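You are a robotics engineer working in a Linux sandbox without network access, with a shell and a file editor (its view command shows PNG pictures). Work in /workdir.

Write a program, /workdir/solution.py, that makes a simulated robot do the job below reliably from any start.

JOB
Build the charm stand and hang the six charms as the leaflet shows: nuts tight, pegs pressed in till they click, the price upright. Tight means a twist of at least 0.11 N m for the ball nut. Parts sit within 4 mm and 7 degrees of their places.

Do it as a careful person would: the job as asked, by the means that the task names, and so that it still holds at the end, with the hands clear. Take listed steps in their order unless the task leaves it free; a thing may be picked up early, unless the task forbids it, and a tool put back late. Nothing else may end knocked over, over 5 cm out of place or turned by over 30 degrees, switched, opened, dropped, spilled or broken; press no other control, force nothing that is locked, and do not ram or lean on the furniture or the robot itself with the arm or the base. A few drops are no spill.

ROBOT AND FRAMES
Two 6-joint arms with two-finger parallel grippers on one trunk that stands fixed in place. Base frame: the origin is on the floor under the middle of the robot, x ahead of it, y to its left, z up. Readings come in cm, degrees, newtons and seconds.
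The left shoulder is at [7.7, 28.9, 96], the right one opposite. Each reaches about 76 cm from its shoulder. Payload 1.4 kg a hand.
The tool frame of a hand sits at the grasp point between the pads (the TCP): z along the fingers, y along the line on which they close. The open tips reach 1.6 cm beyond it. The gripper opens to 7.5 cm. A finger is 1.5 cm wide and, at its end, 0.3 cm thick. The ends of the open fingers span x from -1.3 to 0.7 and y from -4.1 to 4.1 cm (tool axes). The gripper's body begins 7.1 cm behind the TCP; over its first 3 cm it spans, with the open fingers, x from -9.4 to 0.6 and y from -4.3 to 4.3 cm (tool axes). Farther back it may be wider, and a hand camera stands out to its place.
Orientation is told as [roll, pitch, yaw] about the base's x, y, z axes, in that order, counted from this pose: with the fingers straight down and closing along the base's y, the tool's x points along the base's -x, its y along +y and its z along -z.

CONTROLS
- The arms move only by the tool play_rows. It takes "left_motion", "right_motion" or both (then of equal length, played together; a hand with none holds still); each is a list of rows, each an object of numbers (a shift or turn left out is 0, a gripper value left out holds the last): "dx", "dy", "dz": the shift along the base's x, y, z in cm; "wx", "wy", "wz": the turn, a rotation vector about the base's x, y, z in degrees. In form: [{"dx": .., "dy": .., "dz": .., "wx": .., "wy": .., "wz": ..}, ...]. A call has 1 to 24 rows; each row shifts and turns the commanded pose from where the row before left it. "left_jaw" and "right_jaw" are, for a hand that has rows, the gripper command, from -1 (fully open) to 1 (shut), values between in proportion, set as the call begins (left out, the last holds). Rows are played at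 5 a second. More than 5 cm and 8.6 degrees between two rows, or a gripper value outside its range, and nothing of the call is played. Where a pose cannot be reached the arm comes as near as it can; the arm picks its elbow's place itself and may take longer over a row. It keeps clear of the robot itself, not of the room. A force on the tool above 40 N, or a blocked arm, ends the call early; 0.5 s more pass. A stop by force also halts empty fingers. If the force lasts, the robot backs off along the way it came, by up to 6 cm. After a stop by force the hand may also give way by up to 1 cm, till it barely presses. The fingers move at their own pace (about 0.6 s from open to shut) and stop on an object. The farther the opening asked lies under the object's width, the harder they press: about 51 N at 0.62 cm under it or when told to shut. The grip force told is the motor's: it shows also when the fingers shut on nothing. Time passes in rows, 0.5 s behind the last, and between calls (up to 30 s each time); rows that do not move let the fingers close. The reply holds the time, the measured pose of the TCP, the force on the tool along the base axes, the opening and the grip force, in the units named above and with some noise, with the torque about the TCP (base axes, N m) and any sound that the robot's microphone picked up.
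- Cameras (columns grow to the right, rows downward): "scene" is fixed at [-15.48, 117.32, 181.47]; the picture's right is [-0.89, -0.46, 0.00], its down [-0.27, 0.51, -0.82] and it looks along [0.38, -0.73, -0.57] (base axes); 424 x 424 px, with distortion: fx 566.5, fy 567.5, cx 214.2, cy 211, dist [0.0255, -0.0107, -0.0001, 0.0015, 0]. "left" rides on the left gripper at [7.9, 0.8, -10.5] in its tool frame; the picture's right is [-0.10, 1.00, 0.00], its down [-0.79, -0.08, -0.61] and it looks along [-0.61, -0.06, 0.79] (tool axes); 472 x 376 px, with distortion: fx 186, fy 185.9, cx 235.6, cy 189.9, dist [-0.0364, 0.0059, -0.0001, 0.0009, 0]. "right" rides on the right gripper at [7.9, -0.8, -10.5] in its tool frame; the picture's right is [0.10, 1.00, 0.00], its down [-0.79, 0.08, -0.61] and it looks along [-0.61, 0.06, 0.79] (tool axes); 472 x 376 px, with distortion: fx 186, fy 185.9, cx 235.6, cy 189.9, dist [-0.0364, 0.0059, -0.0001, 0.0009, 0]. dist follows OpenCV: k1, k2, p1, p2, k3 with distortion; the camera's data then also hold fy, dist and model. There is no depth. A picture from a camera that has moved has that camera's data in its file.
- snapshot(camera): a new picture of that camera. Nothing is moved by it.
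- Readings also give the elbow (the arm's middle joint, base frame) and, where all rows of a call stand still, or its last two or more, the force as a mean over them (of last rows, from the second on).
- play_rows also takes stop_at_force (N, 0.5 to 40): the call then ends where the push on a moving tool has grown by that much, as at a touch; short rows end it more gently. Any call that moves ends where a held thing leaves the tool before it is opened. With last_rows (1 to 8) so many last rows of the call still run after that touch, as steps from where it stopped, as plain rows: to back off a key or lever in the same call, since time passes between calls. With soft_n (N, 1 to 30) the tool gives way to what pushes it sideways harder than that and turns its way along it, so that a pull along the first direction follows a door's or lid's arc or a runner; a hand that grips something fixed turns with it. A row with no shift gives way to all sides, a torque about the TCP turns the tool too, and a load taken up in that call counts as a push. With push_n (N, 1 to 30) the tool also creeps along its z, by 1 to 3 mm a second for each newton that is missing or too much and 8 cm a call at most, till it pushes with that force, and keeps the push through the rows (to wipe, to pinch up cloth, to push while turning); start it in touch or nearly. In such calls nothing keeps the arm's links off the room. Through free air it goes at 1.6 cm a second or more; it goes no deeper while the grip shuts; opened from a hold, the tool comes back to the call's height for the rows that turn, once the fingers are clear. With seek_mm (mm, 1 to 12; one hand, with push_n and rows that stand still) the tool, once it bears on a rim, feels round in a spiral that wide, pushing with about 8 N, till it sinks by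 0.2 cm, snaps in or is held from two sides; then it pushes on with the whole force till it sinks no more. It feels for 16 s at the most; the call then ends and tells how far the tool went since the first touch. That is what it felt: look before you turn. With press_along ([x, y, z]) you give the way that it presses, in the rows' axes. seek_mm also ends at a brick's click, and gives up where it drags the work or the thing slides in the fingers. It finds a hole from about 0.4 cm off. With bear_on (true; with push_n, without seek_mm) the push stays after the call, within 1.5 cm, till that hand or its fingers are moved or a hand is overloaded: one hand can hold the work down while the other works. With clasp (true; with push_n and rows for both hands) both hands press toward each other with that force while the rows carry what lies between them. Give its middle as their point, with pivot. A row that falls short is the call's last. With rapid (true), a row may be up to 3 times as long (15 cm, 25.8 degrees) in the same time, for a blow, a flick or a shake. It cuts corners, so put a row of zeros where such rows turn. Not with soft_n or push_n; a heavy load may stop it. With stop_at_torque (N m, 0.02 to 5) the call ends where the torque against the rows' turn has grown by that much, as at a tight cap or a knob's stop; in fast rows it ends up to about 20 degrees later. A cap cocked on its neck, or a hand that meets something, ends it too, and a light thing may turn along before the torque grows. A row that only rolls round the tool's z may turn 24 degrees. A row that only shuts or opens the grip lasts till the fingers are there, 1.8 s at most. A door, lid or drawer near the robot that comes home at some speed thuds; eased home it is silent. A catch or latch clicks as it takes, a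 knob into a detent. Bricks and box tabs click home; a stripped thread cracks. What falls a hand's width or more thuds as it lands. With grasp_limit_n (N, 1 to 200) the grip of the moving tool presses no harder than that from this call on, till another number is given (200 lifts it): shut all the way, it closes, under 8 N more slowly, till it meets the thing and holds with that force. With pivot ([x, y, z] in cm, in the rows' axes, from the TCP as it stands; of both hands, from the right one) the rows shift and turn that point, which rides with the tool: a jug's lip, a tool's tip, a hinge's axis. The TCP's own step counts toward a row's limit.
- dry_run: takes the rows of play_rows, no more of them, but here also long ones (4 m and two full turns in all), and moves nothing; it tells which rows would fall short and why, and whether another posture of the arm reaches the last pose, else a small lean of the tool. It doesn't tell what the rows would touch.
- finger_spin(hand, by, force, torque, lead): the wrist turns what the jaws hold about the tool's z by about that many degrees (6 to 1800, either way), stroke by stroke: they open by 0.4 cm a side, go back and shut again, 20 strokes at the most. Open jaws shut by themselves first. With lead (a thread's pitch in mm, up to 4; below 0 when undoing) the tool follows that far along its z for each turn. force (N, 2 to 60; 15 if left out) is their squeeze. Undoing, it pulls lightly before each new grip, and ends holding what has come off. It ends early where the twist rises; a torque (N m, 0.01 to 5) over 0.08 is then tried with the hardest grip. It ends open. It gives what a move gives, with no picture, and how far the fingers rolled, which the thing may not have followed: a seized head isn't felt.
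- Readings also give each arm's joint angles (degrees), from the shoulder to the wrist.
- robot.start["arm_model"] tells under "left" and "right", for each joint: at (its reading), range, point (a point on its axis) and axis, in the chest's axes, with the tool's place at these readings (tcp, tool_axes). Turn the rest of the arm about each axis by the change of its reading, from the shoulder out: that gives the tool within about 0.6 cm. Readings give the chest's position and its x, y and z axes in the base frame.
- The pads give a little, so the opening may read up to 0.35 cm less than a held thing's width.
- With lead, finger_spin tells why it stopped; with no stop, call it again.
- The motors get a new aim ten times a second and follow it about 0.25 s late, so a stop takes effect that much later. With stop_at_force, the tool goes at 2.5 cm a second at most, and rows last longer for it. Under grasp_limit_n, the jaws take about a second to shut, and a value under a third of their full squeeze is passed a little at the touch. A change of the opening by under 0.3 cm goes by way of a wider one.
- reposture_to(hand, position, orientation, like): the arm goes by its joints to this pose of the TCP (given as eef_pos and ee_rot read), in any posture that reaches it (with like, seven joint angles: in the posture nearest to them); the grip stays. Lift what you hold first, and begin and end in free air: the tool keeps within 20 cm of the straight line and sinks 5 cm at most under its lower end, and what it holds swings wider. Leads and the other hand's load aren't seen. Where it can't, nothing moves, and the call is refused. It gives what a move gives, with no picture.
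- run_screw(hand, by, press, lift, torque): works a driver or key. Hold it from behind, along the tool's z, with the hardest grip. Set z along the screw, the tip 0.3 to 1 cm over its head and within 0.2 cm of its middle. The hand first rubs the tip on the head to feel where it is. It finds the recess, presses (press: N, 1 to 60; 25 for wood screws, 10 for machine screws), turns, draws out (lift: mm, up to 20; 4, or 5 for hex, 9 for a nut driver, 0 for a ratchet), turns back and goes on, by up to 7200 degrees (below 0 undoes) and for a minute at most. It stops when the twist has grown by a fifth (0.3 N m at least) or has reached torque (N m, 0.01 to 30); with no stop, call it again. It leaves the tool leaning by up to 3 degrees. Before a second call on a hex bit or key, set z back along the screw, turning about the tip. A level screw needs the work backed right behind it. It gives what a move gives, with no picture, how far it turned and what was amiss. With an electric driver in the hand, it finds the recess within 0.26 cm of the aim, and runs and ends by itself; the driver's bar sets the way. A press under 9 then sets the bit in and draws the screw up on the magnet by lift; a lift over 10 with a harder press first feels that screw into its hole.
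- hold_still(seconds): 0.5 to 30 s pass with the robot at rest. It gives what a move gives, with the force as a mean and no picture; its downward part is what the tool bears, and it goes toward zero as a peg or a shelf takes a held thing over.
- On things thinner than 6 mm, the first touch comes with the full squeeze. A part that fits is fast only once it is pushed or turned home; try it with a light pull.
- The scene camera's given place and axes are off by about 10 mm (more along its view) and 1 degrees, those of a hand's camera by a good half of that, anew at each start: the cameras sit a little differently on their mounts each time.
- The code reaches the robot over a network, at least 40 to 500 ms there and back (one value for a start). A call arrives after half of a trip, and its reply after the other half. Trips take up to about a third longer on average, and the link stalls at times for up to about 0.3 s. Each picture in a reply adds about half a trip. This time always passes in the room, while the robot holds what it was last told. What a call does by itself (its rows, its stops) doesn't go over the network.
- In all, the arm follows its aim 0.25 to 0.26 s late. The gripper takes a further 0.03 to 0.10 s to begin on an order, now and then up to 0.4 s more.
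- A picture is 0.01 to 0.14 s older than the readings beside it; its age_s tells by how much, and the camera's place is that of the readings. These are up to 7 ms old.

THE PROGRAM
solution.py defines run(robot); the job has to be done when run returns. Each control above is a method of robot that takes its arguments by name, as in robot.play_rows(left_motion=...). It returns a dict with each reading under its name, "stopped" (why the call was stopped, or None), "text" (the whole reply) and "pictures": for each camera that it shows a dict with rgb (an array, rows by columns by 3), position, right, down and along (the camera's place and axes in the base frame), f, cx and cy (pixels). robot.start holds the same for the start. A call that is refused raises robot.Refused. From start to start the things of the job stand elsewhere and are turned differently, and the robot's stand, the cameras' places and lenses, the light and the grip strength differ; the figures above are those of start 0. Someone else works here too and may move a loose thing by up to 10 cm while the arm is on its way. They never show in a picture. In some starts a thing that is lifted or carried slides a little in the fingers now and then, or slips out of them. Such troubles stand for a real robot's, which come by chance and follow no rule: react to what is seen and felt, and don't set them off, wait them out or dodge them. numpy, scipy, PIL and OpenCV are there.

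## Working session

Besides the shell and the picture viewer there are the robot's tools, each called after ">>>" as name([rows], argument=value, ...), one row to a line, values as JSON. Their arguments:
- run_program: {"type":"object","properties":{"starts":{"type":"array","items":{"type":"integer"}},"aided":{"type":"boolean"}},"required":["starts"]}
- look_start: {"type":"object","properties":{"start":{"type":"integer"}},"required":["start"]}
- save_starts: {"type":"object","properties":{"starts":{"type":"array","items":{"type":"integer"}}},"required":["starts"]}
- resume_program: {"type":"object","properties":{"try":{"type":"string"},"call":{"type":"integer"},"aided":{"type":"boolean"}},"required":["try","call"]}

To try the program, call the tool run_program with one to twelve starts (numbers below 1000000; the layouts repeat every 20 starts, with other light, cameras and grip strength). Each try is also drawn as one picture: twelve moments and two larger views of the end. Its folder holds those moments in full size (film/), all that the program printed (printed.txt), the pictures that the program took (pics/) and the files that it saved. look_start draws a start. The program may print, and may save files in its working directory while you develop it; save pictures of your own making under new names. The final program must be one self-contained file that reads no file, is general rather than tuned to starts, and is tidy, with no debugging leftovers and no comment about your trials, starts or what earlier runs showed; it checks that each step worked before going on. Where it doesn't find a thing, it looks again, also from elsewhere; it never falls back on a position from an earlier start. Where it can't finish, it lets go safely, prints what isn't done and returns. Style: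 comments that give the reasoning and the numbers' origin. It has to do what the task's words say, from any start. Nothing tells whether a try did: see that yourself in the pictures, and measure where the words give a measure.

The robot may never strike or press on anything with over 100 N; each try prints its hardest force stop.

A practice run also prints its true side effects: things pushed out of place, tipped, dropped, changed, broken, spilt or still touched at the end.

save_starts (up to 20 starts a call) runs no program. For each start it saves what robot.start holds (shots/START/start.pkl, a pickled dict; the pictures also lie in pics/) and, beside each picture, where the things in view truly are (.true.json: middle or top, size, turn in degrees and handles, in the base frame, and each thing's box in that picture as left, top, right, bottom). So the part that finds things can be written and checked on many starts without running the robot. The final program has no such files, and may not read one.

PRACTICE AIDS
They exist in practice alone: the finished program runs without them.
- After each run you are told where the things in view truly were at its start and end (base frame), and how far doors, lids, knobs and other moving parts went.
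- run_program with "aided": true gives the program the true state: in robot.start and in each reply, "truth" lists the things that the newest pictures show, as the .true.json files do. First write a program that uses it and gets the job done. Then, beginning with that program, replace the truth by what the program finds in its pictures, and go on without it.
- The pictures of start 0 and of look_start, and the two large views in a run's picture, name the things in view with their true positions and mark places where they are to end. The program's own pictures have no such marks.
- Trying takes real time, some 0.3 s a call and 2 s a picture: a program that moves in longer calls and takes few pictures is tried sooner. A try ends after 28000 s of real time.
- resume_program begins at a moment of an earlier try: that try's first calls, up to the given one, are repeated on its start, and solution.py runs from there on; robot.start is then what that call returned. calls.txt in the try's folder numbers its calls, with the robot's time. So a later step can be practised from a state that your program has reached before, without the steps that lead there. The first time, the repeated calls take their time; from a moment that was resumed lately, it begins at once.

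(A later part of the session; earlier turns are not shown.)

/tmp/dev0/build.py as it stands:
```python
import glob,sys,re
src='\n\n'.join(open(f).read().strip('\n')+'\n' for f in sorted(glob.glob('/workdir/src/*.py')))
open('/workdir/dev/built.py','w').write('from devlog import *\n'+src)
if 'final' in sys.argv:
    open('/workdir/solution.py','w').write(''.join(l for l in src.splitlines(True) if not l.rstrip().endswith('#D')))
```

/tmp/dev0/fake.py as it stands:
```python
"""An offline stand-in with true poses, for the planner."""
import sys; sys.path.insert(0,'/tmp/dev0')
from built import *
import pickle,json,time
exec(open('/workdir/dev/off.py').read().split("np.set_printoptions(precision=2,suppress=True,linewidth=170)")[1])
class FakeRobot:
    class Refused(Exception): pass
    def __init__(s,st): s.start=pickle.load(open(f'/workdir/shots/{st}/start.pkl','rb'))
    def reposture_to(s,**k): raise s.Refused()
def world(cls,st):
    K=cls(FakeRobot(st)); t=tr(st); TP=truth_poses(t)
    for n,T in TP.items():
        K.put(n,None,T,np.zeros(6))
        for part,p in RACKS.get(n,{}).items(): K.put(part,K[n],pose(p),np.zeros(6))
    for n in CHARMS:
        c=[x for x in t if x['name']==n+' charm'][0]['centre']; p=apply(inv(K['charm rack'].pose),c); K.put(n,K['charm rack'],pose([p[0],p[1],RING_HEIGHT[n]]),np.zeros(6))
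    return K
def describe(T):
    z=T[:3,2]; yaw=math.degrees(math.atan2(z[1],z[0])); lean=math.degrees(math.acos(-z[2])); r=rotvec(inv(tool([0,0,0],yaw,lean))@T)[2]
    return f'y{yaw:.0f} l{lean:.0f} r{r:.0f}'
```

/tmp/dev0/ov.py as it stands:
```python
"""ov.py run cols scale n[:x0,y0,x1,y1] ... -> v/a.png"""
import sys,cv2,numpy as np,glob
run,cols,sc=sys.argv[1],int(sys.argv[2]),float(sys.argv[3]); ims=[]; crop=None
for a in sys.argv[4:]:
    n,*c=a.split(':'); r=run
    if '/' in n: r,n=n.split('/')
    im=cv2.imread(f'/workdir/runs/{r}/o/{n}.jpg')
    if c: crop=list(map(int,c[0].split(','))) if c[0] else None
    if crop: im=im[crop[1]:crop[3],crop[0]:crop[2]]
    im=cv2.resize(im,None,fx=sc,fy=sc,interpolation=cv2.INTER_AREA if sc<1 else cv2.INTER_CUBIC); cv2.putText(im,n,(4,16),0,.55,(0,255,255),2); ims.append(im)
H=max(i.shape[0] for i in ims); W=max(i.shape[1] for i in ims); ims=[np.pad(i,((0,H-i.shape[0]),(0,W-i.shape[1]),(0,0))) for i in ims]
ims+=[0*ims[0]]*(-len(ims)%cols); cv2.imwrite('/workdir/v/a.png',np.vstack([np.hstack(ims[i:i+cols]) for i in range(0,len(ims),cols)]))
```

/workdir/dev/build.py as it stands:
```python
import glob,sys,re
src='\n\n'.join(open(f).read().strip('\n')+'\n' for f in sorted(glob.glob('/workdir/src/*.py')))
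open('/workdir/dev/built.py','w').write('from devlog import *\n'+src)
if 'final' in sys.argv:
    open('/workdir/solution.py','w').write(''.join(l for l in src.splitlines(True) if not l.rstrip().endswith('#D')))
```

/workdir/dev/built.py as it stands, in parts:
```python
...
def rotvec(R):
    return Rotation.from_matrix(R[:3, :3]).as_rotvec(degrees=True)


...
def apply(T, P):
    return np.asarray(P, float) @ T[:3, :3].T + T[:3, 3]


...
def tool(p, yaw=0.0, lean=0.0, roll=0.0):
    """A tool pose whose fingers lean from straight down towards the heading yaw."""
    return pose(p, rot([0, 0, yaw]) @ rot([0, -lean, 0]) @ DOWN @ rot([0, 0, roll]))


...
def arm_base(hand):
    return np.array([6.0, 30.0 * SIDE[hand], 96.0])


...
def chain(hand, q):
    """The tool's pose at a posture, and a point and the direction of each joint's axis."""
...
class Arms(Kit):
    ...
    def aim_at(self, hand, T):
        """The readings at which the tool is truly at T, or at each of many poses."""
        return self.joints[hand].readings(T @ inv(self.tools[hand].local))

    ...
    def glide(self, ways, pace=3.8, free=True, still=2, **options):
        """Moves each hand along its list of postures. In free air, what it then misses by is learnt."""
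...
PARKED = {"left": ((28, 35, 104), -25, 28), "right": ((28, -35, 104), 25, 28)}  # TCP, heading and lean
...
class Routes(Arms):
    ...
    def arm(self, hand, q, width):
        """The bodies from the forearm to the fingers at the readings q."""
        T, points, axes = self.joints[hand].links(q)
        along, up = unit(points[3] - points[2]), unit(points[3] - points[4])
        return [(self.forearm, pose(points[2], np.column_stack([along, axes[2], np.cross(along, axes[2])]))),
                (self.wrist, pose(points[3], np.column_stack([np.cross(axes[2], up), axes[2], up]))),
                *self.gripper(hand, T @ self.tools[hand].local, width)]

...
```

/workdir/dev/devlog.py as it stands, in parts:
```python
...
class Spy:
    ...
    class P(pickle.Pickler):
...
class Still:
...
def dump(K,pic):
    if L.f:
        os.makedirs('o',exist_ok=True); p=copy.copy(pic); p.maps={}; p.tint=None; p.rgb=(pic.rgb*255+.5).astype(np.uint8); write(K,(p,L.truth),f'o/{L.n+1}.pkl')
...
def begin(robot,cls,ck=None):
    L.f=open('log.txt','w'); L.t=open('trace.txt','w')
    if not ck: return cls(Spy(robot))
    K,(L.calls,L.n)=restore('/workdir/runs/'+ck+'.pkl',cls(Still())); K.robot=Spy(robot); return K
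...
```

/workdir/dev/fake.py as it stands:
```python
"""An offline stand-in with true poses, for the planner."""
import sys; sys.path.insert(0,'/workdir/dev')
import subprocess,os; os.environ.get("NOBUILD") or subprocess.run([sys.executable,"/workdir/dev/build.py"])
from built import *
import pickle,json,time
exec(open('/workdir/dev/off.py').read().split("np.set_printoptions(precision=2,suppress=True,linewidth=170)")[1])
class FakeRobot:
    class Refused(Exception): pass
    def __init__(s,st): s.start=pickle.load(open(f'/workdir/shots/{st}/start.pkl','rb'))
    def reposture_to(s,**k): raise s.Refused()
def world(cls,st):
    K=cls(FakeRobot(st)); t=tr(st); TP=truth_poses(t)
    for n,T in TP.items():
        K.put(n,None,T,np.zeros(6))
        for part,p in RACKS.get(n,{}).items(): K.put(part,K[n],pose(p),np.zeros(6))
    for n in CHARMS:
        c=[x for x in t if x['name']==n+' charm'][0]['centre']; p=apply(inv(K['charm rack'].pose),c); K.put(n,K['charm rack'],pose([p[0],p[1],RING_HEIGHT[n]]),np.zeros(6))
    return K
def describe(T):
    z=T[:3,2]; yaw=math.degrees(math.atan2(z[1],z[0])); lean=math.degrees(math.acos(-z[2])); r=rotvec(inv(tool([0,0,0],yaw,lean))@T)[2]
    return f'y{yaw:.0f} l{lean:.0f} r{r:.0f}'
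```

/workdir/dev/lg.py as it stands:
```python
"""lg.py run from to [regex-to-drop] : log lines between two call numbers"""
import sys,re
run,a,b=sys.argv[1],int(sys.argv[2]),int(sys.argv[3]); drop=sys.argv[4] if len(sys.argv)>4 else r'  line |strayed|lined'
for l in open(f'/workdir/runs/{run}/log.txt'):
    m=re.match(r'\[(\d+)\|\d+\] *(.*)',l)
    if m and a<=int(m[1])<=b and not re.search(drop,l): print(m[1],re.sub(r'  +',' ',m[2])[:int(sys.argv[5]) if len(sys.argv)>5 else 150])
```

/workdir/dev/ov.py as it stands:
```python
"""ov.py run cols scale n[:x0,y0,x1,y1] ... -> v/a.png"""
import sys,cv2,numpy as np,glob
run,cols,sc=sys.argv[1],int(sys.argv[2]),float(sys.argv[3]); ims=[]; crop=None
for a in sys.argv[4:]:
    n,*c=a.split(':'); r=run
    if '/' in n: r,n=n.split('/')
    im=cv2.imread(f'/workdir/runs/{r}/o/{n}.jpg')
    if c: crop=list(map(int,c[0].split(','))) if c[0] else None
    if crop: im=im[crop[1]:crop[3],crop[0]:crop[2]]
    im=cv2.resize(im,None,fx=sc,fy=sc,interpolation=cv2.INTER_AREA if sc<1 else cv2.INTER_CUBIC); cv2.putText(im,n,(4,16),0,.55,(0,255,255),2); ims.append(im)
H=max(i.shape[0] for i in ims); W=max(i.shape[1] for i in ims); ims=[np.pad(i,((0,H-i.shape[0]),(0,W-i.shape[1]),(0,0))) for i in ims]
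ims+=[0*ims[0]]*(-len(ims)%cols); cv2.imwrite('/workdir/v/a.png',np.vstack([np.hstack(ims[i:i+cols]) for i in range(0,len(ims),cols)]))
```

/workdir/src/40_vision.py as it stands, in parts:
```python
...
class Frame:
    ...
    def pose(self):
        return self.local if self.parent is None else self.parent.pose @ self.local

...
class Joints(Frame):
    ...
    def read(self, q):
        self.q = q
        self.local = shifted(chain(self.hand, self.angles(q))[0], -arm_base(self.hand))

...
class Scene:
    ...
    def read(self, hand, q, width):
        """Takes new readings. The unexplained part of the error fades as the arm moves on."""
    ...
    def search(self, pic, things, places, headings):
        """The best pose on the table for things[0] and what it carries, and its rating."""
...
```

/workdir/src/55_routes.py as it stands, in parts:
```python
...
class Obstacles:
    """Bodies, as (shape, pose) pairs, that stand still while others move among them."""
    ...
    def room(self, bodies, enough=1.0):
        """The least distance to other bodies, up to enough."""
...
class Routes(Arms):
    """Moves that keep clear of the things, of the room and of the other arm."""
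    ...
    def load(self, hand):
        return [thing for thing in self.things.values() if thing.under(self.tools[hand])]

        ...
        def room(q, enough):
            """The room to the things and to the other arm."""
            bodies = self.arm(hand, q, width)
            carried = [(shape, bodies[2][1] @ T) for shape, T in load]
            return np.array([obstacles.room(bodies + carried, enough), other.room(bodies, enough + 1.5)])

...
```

View /workdir/v/a.png

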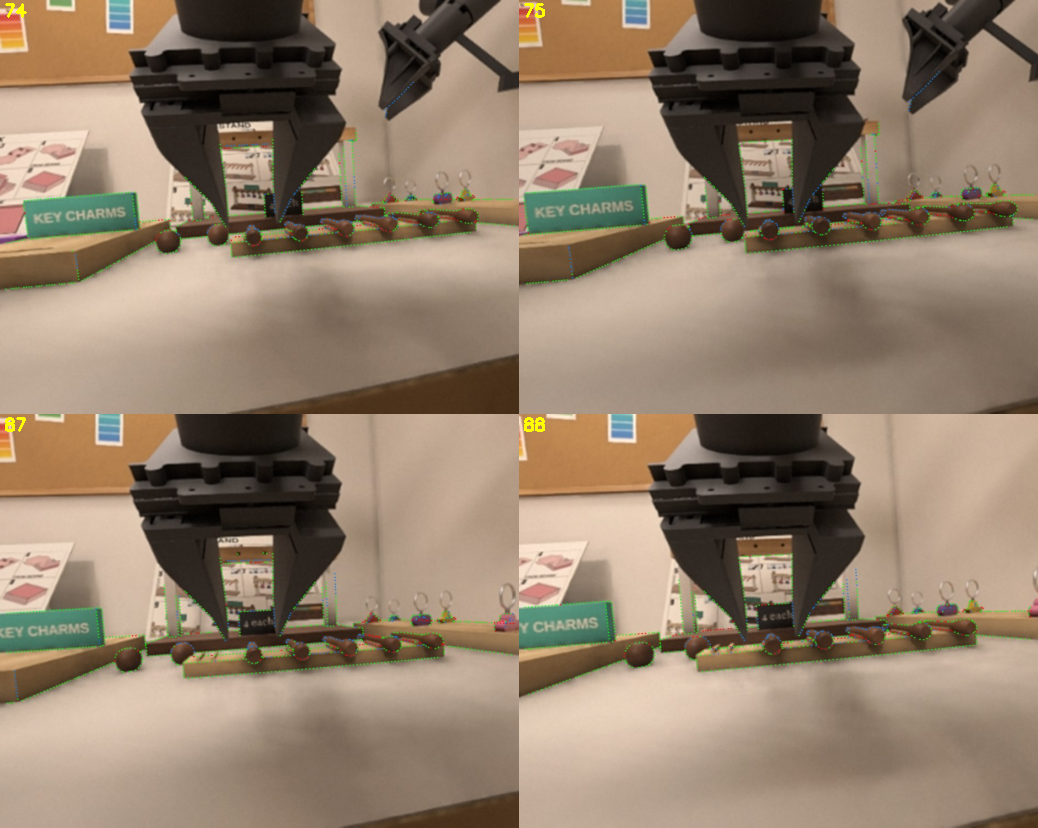

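```bash
cd /workdir; for r in 21 34; do echo == $r; grep -n "falls short" runs/033_start$r/log.txt | head -3 | cut -c1-90; grep -n "short by\|fall short\|fell short" runs/033_start$r/log.txt | head -4 | cut -c1-330; done; echo == 27; python3 dev/lg.py 033_start27 86 90 LOOK 220 | head -8; echo == 23; python3 dev/lg.py 033_start23 590 597 zzz 200 | head -16; awk -F'[][|]' '$2>=590 && $2<=597' runs/033_start23/trace.txt | cut -c1-170; echo == 26; grep -n "robot's body" runs/033_start26/log.txt | head -2 | cut -c1-300
```

```text
== 21
105:[87|165] FAILED bridge ('rail',) the arm falls short : way}, openings={hand: opening} 
111:    raise Failed(stopped or "the arm falls short")
112:built.Failed: the arm falls short
104:[86|164]   !! play_rows left hand out of reach, approached as far as the arm can: row 2 (row 2: the arm would meet the robot's body; short by 1.7 cm and 1.0 degrees)
289:[259|467]   !! play_rows left hand out of reach, approached as far as the arm can: row 14 (row 14: the arm would meet the robot's body; short by 0.4 cm and 1.0 degrees)
1114:[739|1357]   !! play_rows left hand out of reach, approached as far as the arm can: row 1 (row 1: the arm can't take that pose from this posture; short by 1.3 cm and 2.0 degrees)
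== 34
190:[188|319] FAILED start_nut ('nut 0',) the arm falls short : way}, openings={hand: open
196:    raise Failed(stopped or "the arm falls short")
197:built.Failed: the arm falls short
189:[187|317]   !! play_rows right hand out of reach, approached as far as the arm can: row 16 (row 16: the arm would meet the robot's body; short by 1.0 cm and 1.0 degrees)
209:[200|343]   !! play_rows right hand out of reach, approached as far as the arm can: row 3 (row 3: the arm would meet the robot's body; short by 1.7 cm and 1.0 degrees)
230:[212|368]   !! play_rows right hand out of reach, approached as far as the arm can: row 3 (row 3: the arm would meet the robot's body; short by 1.4 cm and 1.0 degrees)
249:[224|393]   !! play_rows right hand out of reach, approached as far as the arm can: row 3 (row 3: the arm would meet the robot's body; short by 1.7 cm and 1.0 degrees)
== 27
86 PECK post 1 2 [ True] [-0.09 -0.05 0.11] [ 0.04 0. -1.09] [(63.7, 10.7, 82.9, -96.0, 0), (59.3, -17.3, 83.3, -96.0, 3)]
88 !! play_rows stopped in row 6 (left hand): the force on the tool passed its limit at 40 N (the readings are from after the stop); the commanded pose is now the measured one
89 FAILED install ('post 1',) stopped in row 6 (left hand): the force on the tool passed its limit at 40 N (the readings are from after the stop); the commanded pose is now the measured one ~^^^^^^^^^^^^^^^^^^^^^^^^^^^^^^^^
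== 23
592 LOOK 199 left peg3:0.50/22 peg5:0.46/41
593 LOOK 200 right peg3:0.39/36
593 PLACED peg 0 88 0.9 [-0.04 0.03 -0.03] [-0. -0.16 -0.88] [(65.6, 1.8, 89.5, -80.0, 90), (64.1, -5.4, 89.5, -81.0, 90)] [(63.4, 1.4, 74.9, -80.0, 0)]
593 DONE peg 6 316 s cpu 73
593 CHECKPOINT peg_6 call 593
593 STEP star
593 PLAN star right [-0.59 0. 0.13] [ 0.94 0. -0.34] False
595 !! play_rows stopped in row 19 (right hand): the arm was blocked (hand on something outside); the commanded pose is now the measured one
596 FAILED hang ('star',) stopped in row 19 (right hand): the arm was blocked (hand on something outside); the commanded pose is now the measured one ^^^^^^^^^^^^^^^^^^^^^^^^^
[591|801] left 5 aim [57.64 -4.52 93.87] miss [ 0.07  0.07 -0.28] dq [-0.1   0.33 -0.11  0.05 -0.01  0.05] q [ 36.  40.  81.   2. 109.  55.] w 3.24
[594|807] left 20 aim [ 28.73  34.34 104.35] miss [-0.07  0.02  0.09] dq [ 0.13 -0.44  0.14 -0.13  0.36  0.27] q [-18. -22. 109.  69.  71. -38.] w 3.24
== 26
450:[371|554]   !! play_rows left hand out of reach, approached as far as the arm can: row 13 (row 13: the arm would meet the robot's body; short by 0.8 cm and 2.0 degrees)
982:[942|1243]   !! play_rows left hand out of reach, approached as far as the arm can: row 13 (row 13: the arm would meet the robot's body; short by 0.3 cm and 1.0 degrees)
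```

```bash
cd /workdir; tr(){ awk -F'[][|]' -v a=$2 -v b=$3 '$2>=a && $2<=b' runs/033_start$1/trace.txt | sed 's/ miss.* q / q /' | cut -c1-120; }; echo 21; tr 21 82 87; tr 21 256 260; echo 34; tr 34 185 190; tr 34 197 201; echo 26; tr 26 368 372; echo 27; tr 27 86 89; cd dev; cat > e4.py <<'E'
import os; os.environ['NOBUILD']='1'
import sys; sys.path.insert(0,'/workdir/dev')
import pickle,numpy as np
s=pickle.load(open('/workdir/shots/0/start.pkl','rb')); print([k for k in s if 'left' not in k and 'right' not in k]); m=s['arm_model']['left']; print(m if not isinstance(m,dict) else {k:v for k,v in m.items()})
E
python3 e4.py | cut -c1-1200; cd ..; python3 dev/ov.py 033_start23 2 0.55 199 200 201 202
```

```text
21
[82|151] right 4 aim [31.54  1.1  79.91] q [ 54.  47.  80.  54.  90. -29.] w 1.76
[84|156] right 11 aim [33.79 -9.88 92.2 ] q [ 24.  12. 108.  46.  55. -38.] w 1.76
[258|463] right 15 aim [ 27.41 -35.31 103.7 ] q [-21. -21. 109.  72.  71. -41.] w 0.0
[260|468] left 14 aim [32.73 -2.53 79.57] q [ 61.  29. 123.  -7. 129.  48.] w 3.43
34
[186|313] left 28 aim [ 27.97  35.19 104.02] q [-20. -21. 108.  72.  73. -37.] w 4.34
26
[370|550] right 16 aim [ 28.97 -34.91 104.55] q [-19. -21. 108.  69.  70. -40.] w 0.0
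[372|555] left 14 aim [32.19 -4.25 79.99] q [ 63.  31. 120.  -7. 130.  47.] w 3.44
27
[87|143] left 5 aim [ 58.54 -18.88  85.61] q [ 51.  83.  26.  -3. 132.  18.] w 1.71
['stopped', 'text', 'clock', 'chest position', 'chest axes', 'pictures', 'arm_model']
{'at': [32.75, 18.9, 0.0, 87.28, 73.55, 90.42, 32.39], 'range': [[-148.0, 173.0], [-88.0, 118.0], [0.0, 0.0], [2.0, 175.0], [-88.0, 88.0], [2.0, 178.0], [-118.0, 118.0]], 'point': [[6.0, 30.0, -4.09], [7.68, 28.92, 0.0], [7.68, 28.92, 0.0], [14.87, 24.29, 24.98], [36.07, 10.65, 23.91], [39.42, 8.5, 16.53], [36.13, 10.65, 12.98]], 'axis': [[0.0, 0.0, -1.0], [0.541, 0.841, 0.0], [0.0, 0.0, 0.0], [0.541, 0.841, 0.0], [0.541, 0.841, 0.0], [0.841, -0.541, 0.0046], [-0.0079, -0.0037, 1.0]], 'slides': [False, False, False, False, False, False, False], 'tcp': [31.83, 10.73, -0.16], 'tool_axes': [[-1.0, 0.0063, -0.0079], [0.0063, 1.0, 0.0037], [0.0079, 0.0037, -1.0]]}
```

View /workdir/v/a.png

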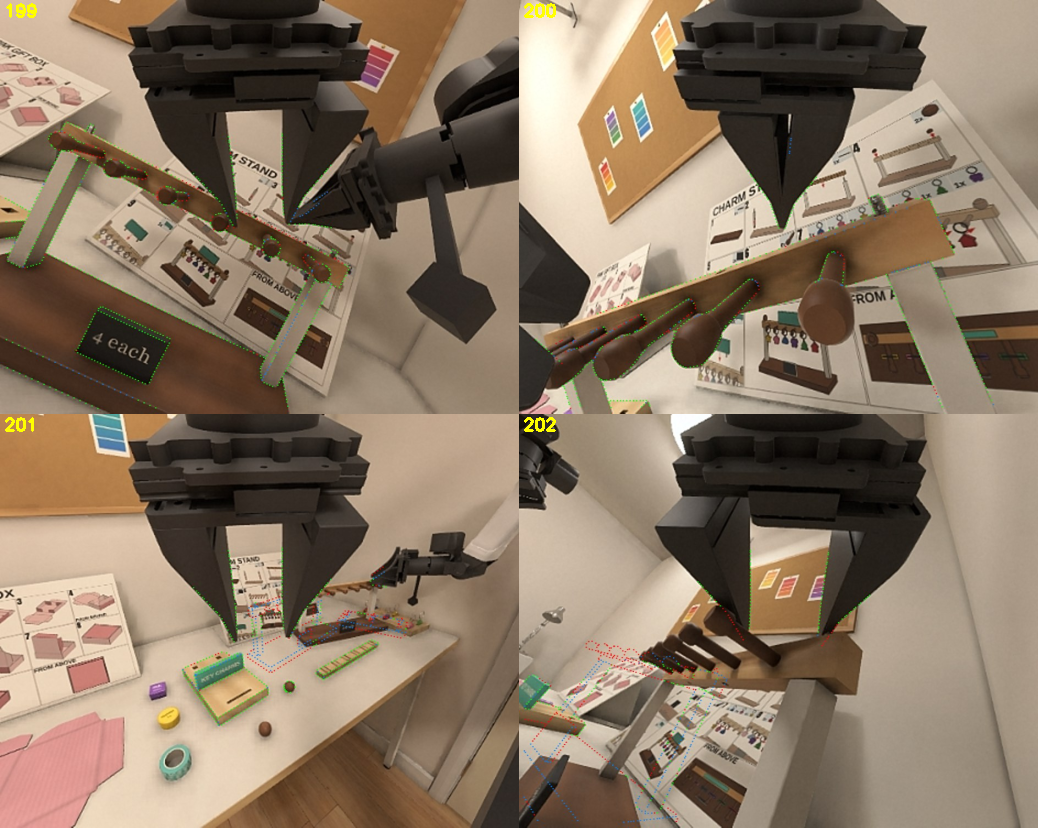

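```bash
cd /workdir; cat > solution.py <<'E'
import sys; sys.path.insert(0,'/workdir/dev')
from built import *
@guarded
def run(robot):
    K=begin(robot,Job); h='left'; rec=[]; rng=np.random.default_rng(0)
    K.glide({'right':[K.aim_at('right',tool(*PARKED['right']))],'left':[np.array([30,20,100,20,100,0.])]})
    while len(rec)<420:
        q=rng.uniform([40,-20,60,-70,30,-110],[100,70,160,80,170,110]); T,P,_=chain(h,q)
        if T[2,3]<75 or P[3:5,0].min()>30: continue
        rows=[]; A=chain(h,K.command[h])[0]
        for s in (.33,.66,1):
            B=chain(h,K.command[h]+s*(q-K.command[h]))[0]; d=np.r_[B[:3,3]-A[:3,3],rotvec(B[:3,:3]@A[:3,:3].T)]; A=B
            rows.append(dict(zip(("dx","dy","dz","wx","wy","wz"),d.tolist())))
        try: t=robot.dry_run(left_motion=rows)['text']
        except robot.Refused as e: t='REFUSED '+str(e)
        rec.append((q,t))
    pickle.dump((rec,K.q['right']),open('rec.pkl','wb'))
E
python3 dev/build.py
```

```text
(no output)
```

>>> run_program(starts=[20], aided=true)

```text
start 20: the program ran to its end; ended at 140 s after 423 calls; force stops 0; side effects: none; picture: runs/036_start20/film.png
truly, at the start (base frame, cm): stand plinth middle [65.1, -6.6, 74.9], turned -89.0 degrees; stand post middle [66.0, 23.4, 83.5], turned -89.0 degrees; stand post middle [66.1, 16.4, 83.5], turned -89.0 degrees; peg rail middle [41.6, 6.8, 75.2], turned -91.0 degrees; star charm middle [58.1, -34.5, 77.8], turned -95.0 degrees; flower charm middle [49.7, -28.1, 77.9], turned -95.0 degrees; cloud charm middle [67.1, -35.3, 77.5], turned -95.0 degrees; butterfly charm middle [58.6, -29.0, 77.8], turned -95.0 degrees; tree charm middle [49.2, -33.7, 77.8], turned -95.0 degrees; house charm middle [67.6,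 -29.8, 77.8], turned -95.0 degrees; header sign middle [57.6, 19.7, 77.9], turned -89.0 degrees; price board middle [49.6, 19.5, 77.7], turned -89.0 degrees; ball nut middle [39.8, 27.7, 75.2], turned 30.0 degrees; ball nut middle [54.6, 29.6, 75.2], turned 90.0 degrees; charm peg middle [49.6, 3.5, 75.8], turned -97.0 degrees; charm peg middle [49.1, -0.5, 75.8], turned -97.0 degrees
truly, at the end (base frame, cm): stand plinth middle [65.1, -6.6, 74.9], turned -89.0 degrees; stand post middle [66.0, 23.4, 83.5], turned -89.0 degrees; stand post middle [66.1, 16.4, 83.5], turned -89.0 degrees; peg rail middle [41.6, 6.8, 75.2], turned -91.0 degrees; star charm middle [58.1, -34.5, 77.8], turned -95.0 degrees; flower charm middle [49.7, -28.1, 77.9], turned -95.0 degrees; cloud charm middle [67.1, -35.3, 77.5], turned -95.0 degrees; butterfly charm middle [58.6, -29.0, 77.8], turned -95.0 degrees; tree charm middle [49.2, -33.7, 77.8], turned -95.0 degrees; house charm middle [67.6, -29.8, 77.8], turned -95.0 degrees; header sign middle [57.6, 19.7, 77.9], turned -89.0 degrees; price board middle [49.6, 19.5, 77.7], turned -89.0 degrees; ball nut middle [39.8, 27.7, 75.2], turned 30.0 degrees; ball nut middle [54.6, 29.6, 75.2], turned 90.0 degrees; charm peg middle [49.6, 3.5, 75.8], turned -97.0 degrees; charm peg middle [49.1, -0.5, 75.8], turned -97.0 degrees
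```

```bash
cd /workdir/dev; cat > e5.py <<'E'
import os; os.environ['NOBUILD']='1'
from fake import *
rec,qr=pickle.load(open('/workdir/runs/036_start20/rec.pkl','rb'))
import collections
print(collections.Counter(re.sub(r'[0-9.]+','#',t)[:170] for q,t in rec).most_common(6))
E
python3 e5.py | cut -c1-1300
```

```text
[('every row is in reach', 244), ("left hand would fall short: row #, # (row #: the arm would meet the robot's body; short by # cm and # degrees; no clear posture reaches the last pose from here)", 58), ("left hand would fall short: row # (row #: the arm would meet the robot's body; short by # cm and # degrees; no clear posture reaches the last pose from here)", 51), ("left hand would fall short: row # (row #: the arm would meet the robot's body; short by # cm and # degrees; no clear posture reaches the last pose from here; it does with", 37), ('left hand would fall short: row # (row #: the arm would meet the other arm; short by # cm and # degrees; no clear posture reaches the last pose from here)', 13), ('left hand would fall short: row # (row #: the arm would meet the other arm; short by # cm and # degrees; no clear posture reaches the last pose from here; it does with th', 8)]
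```

```bash
cd /workdir/dev; cat > e5.py <<'E'
import os; os.environ['NOBUILD']='1'
from fake import *
rec,qr=pickle.load(open('/workdir/runs/036_start20/rec.pkl','rb'))
K=Routes(Still()); 
for f in K.frames:
    if 'foot' in f.name: f.local=pose(arm_base(f.name.split()[0]))
y=np.array([0 if 'every row' in t else 1 if "robot's body" in t else 2 for q,t in rec]); Q=np.array([q for q,t in rec])
B=[K.arm('left',q,7.5) for q in Q]; E=np.array([chain('left',q)[1] for q in Q])
def pts(b,e): return np.vstack([apply(T,s.skin) for s,T in b]+[np.linspace(e[1],e[2],10)+[-3,0,0]])
P=[pts(b,e) for b,e in zip(B,E)]
res=[]
for w in (6,10,14,18,22,26):
  for top in (95,105,115,125,140,200):
    for bot in (60,80,90):
      for nm,f in (('box',lambda p:np.maximum(p[:,0],np.abs(p[:,1])-w+10)),('cyl',lambda p:np.hypot(p[:,0],np.maximum(np.abs(p[:,1])-w+6,0)))):
        d=np.array([f(p[(p[:,2]<top)&(p[:,2]>bot)]).min(initial=99) for p in P]); m=y<2
        err,t=min((((d[m]<t)!=(y[m]==1)).sum(),t) for t in np.arange(2,25,.5)); res.append((err,nm,w,top,bot,t,d[y==1].max().round(1),np.percentile(d[y==0],[0,5]).round(1)))
for r in sorted(res,key=lambda r:r[0])[:8]: print(r)
print(np.histogram(Q[y==1,0],np.arange(40,101,10))[0],np.histogram(Q[y==0,0],np.arange(40,101,10))[0])
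O=Obstacles(K.arm('right',qr,7.5)); print('other',np.sort([O.room(b,15) for b,k in zip(B,y) if k==2]).round(1))
E
python3 e5.py | cut -c1-400
```

```text
(np.int64(49), 'box', 18, 95, 60, np.float64(14.0), np.float64(99.0), array([-4.5,  5.8]))
(np.int64(49), 'box', 22, 95, 60, np.float64(13.0), np.float64(99.0), array([-4.8,  5.7]))
(np.int64(49), 'box', 22, 95, 80, np.float64(13.0), np.float64(99.0), array([-4.8,  5.7]))
(np.int64(49), 'box', 26, 95, 60, np.float64(13.0), np.float64(99.0), array([-5. ,  5.7]))
(np.int64(49), 'cyl', 26, 95, 60, np.float64(13.0), np.float64(99.0), array([0. , 5.7]))
(np.int64(49), 'box', 26, 95, 80, np.float64(13.0), np.float64(99.0), array([-5. ,  5.7]))
(np.int64(49), 'cyl', 26, 95, 80, np.float64(13.0), np.float64(99.0), array([0. , 5.7]))
(np.int64(50), 'box', 18, 95, 80, np.float64(13.0), np.float64(99.0), array([-4.5,  5.8]))
[12 10 18 26 27 59] [50 44 56 50 30 14]
other [-2.7 -2.7 -1.1 -0.5 -0.5 -0.4 -0.   0.6  0.9  1.4  1.5  2.3  2.5  2.7  2.9  3.8  4.3  4.4  4.7  5.5  6.8  7.2  7.3  9.1]
```

```bash
cd /workdir/dev; cat >> e5.py <<'E'
print()
d=np.array([np.maximum(p[:,0],np.abs(p[:,1])-12)[p[:,2]<95].min(initial=99) for p in P])
for i in np.nonzero((y==1)&(d>15))[0][:22]:
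    T,pp,_=chain('left',Q[i]); print('HIT',Q[i].round(),'tcp',T[:3,3].round(),'cam',apply(T,(8,0,-11)).round(),'wr',pp[3].round(),re.search(r'short: (.*?) \(.*short by (\S+)',rec[i][1]).groups())
for i in np.nonzero((y==0)&(d<9))[0][:12]:
    T,pp,_=chain('left',Q[i]); print('ok ',Q[i].round(),'tcp',T[:3,3].round(),'cam',apply(T,(8,0,-11)).round(),'wr',pp[3].round())
E
python3 e5.py | tail -34 | cut -c1-200
```

```text
(np.int64(50), 'box', 18, 95, 80, np.float64(13.0), np.float64(99.0), array([-4.5,  5.8]))
[12 10 18 26 27 59] [50 44 56 50 30 14]
other [-2.7 -2.7 -1.1 -0.5 -0.5 -0.4 -0.   0.6  0.9  1.4  1.5  2.3  2.5  2.7  2.9  3.8  4.3  4.4  4.7  5.5  6.8  7.2  7.3  9.1]

HIT [ 93.   0.  72. -27. 112.  12.] tcp [  9. -14. 148.] cam [  3. -12. 136.] wr [  5.   6. 135.] ('row 3', '3.2')
HIT [ 97.  -9. 146. -61.  83. -15.] tcp [  0. -13. 109.] cam [ 5. -5. 99.] wr [  4.  11. 108.] ('row 3', '1.1')
HIT [ 97.  -2. 111. -66.  53.  84.] tcp [-12.  -7. 133.] cam [-11.   2. 122.] wr [  3.   4. 120.] ('row 3', '15.0')
HIT [ 85. -12. 103. -10.  58.  96.] tcp [ -3. -11. 131.] cam [ -5.   3. 130.] wr [  8.   9. 128.] ('row 3', '8.8')
HIT [ 66.  50. 110. -42.  71.  16.] tcp [ 22. -23.  78.] cam [ 18. -10.  76.] wr [21. -3. 92.] ('row 3', '1.0')
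HIT [86. -2. 90. 19. 80. 52.] tcp [  3. -17. 120.] cam [ -3.  -4. 119.] wr [  8.   5. 130.] ('row 3', '1.1')
HIT [ 96.  12. 103. -25. 167. -30.] tcp [ 18. -13. 113.] cam [  9.  -5. 106.] wr [  2.  -2. 117.] ('row 3', '0.7')
HIT [ 76. -17.  94. -70.  98.  24.] tcp [ 12.   8. 156.] cam [  9.   1. 145.] wr [ 10.  14. 133.] ('row 3', '0.8')
HIT [ 98.  -5.  69. -24. 120. -51.] tcp [ 13.  -5. 152.] cam [ 13.  -1. 139.] wr [  4.  11. 139.] ('row 3', '5.4')
HIT [ 87. -19. 122.  19.  45.  20.] tcp [ -5.  -2. 109.] cam [ -0.  10. 107.] wr [  7.  12. 122.] ('row 3', '6.9')
HIT [ 99. -16. 144. -45. 103. 101.] tcp [ -1. -11. 115.] cam [-10.  -1. 115.] wr [  3.  12. 111.] ('row 3', '10.9')
HIT [ 94. -19. 158. -48.  62.  51.] tcp [ -7.  -3. 103.] cam [-7.  9. 98.] wr [  5.  16. 106.] ('row 3', '9.6')
HIT [ 91.  19.  94.  64.  42. 103.] tcp [-10.  -7. 102.] cam [ -7.  -8. 115.] wr [  5.  -5. 117.] ('row 3', '6.4')
HIT [ 97. -18. 123. -67.  83. -41.] tcp [  3.  -6. 138.] cam [  9.  -6. 126.] wr [  4.  11. 121.] ('row 3', '7.8')
HIT [ 46.  42. 109.  53.  55. -70.] tcp [20.  7. 77.] cam [28. 16. 82.] wr [32.  4. 97.] ('row 3', '0.4')
HIT [ 93.  11. 117. -50.  37.  75.] tcp [-12. -13. 114.] cam [ -8.  -1. 109.] wr [  4.  -0. 112.] ('row 3', '10.4')
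HIT [ 90.  -3.  92.  77.  40. -35.] tcp [ -5.   4. 108.] cam [  6.  11. 110.] wr [  6.   5. 129.] ('row 3', '9.1')
HIT [ 97.  -8. 138. -66.  59. -44.] tcp [ -5. -12. 119.] cam [  6. -10. 111.] wr [  3.   9. 111.] ('row 3', '8.9')
ok  [76. 10. 99. 64. 62. 27.] tcp [ 4. -2. 98.] cam [  4.   7. 108.] wr [ 14.  -1. 119.]
ok  [ 89.  30.  89.  -8. 145.  28.] tcp [ 20. -25. 102.] cam [  8. -20.  96.] wr [  7. -10. 112.]
ok  [ 96.  18.  99.  22. 123.  35.] tcp [  8. -18.  97.] cam [-1. -7. 97.] wr [  3.  -4. 116.]
ok  [ 85.  24. 131. -22. 155. -52.] tcp [25. -4. 91.] cam [17.  7. 94.] wr [  8.   2. 101.]
ok  [ 77. -13. 124.  56.  70.   5.] tcp [ 5.  7. 95.] cam [  6.  18. 104.] wr [ 11.   9. 119.]
ok  [ 89.   2. 146. -43.  97. -81.] tcp [ 13. -13.  98.] cam [ 19.  -1. 100.] wr [  6.   9. 105.]
ok  [ 72.  -7. 136.  47. 133.  35.] tcp [21. 14. 90.] cam [ 9. 18. 94.] wr [ 13.  10. 111.]
ok  [ 53. -15. 142.  76.  48.  79.] tcp [ 1. 13. 96.] cam [  5.  11. 109.] wr [ 17.  15. 112.]
ok  [  80.    1.  131.    0.   34. -100.] tcp [  2. -12.  98.] cam [ 15. -11.  98.] wr [ 10.   6. 111.]
ok  [ 64.  -7. 121.  69.  64.  98.] tcp [ 6.  4. 97.] cam [  5.   2. 110.] wr [ 16.   9. 118.]
ok  [ 86.  13. 139.  22. 163. -78.] tcp [25.  6. 95.] cam [ 16.   9. 105.] wr [  8.   5. 103.]
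ok  [ 79.  -8. 140.  52.  49.  93.] tcp [-4.  8. 93.] cam [ -3.   7. 107.] wr [ 10.  10. 110.]
```

View /workdir/start0/pics/000_scene.png

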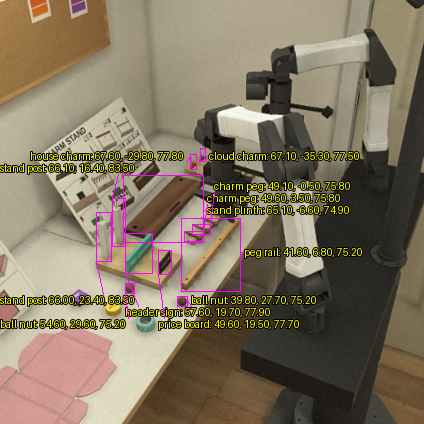

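```bash
cd /workdir/dev; cat > e6.py <<'E'
exec(open('e5.py').read().split("res=[]")[0])
m=y<2; res=[]
G=[np.vstack([apply(T,s.skin) for s,T in b]) for b in B]
mast=[(((np.array([np.hypot(p[:,0]-x0,p[:,1]).min() for p in G])<r)),x0,r) for x0 in (-14,-11,-8,-5,-2) for r in (3,5,7,9,11)]
for x1 in np.arange(13,22.):
  for z1 in (86,88,90,92):
    for z0 in (60,74,78,82,85):
      hit=np.array([((p[:,0]<x1)&(p[:,2]<z1)&(p[:,2]>z0)).any() for p in G])
      for mh,x0,r in mast:
        e=(hit|mh); res.append((int((e[m]!=(y[m]==1)).sum()),int((~e&(y==1)).sum()),x1,z1,z0,x0,r))
for r in sorted(res)[:6]: print(r)
print(sorted([r for r in res if r[1]<=8])[:5])
E
python3 e6.py | cut -c1-300
```

```text
(13, 11, np.float64(16.0), 86, 60, -11, 7)
(13, 11, np.float64(16.0), 86, 74, -11, 7)
(14, 10, np.float64(16.0), 86, 60, -11, 9)
(14, 10, np.float64(16.0), 86, 74, -11, 9)
(14, 11, np.float64(16.0), 86, 60, -8, 5)
(14, 11, np.float64(16.0), 86, 74, -8, 5)
[(15, 6, np.float64(17.0), 88, 60, -11, 7), (15, 6, np.float64(17.0), 88, 74, -11, 7), (15, 6, np.float64(17.0), 88, 78, -11, 7), (15, 6, np.float64(17.0), 88, 82, -11, 7), (15, 7, np.float64(16.0), 88, 60, -11, 7)]
```

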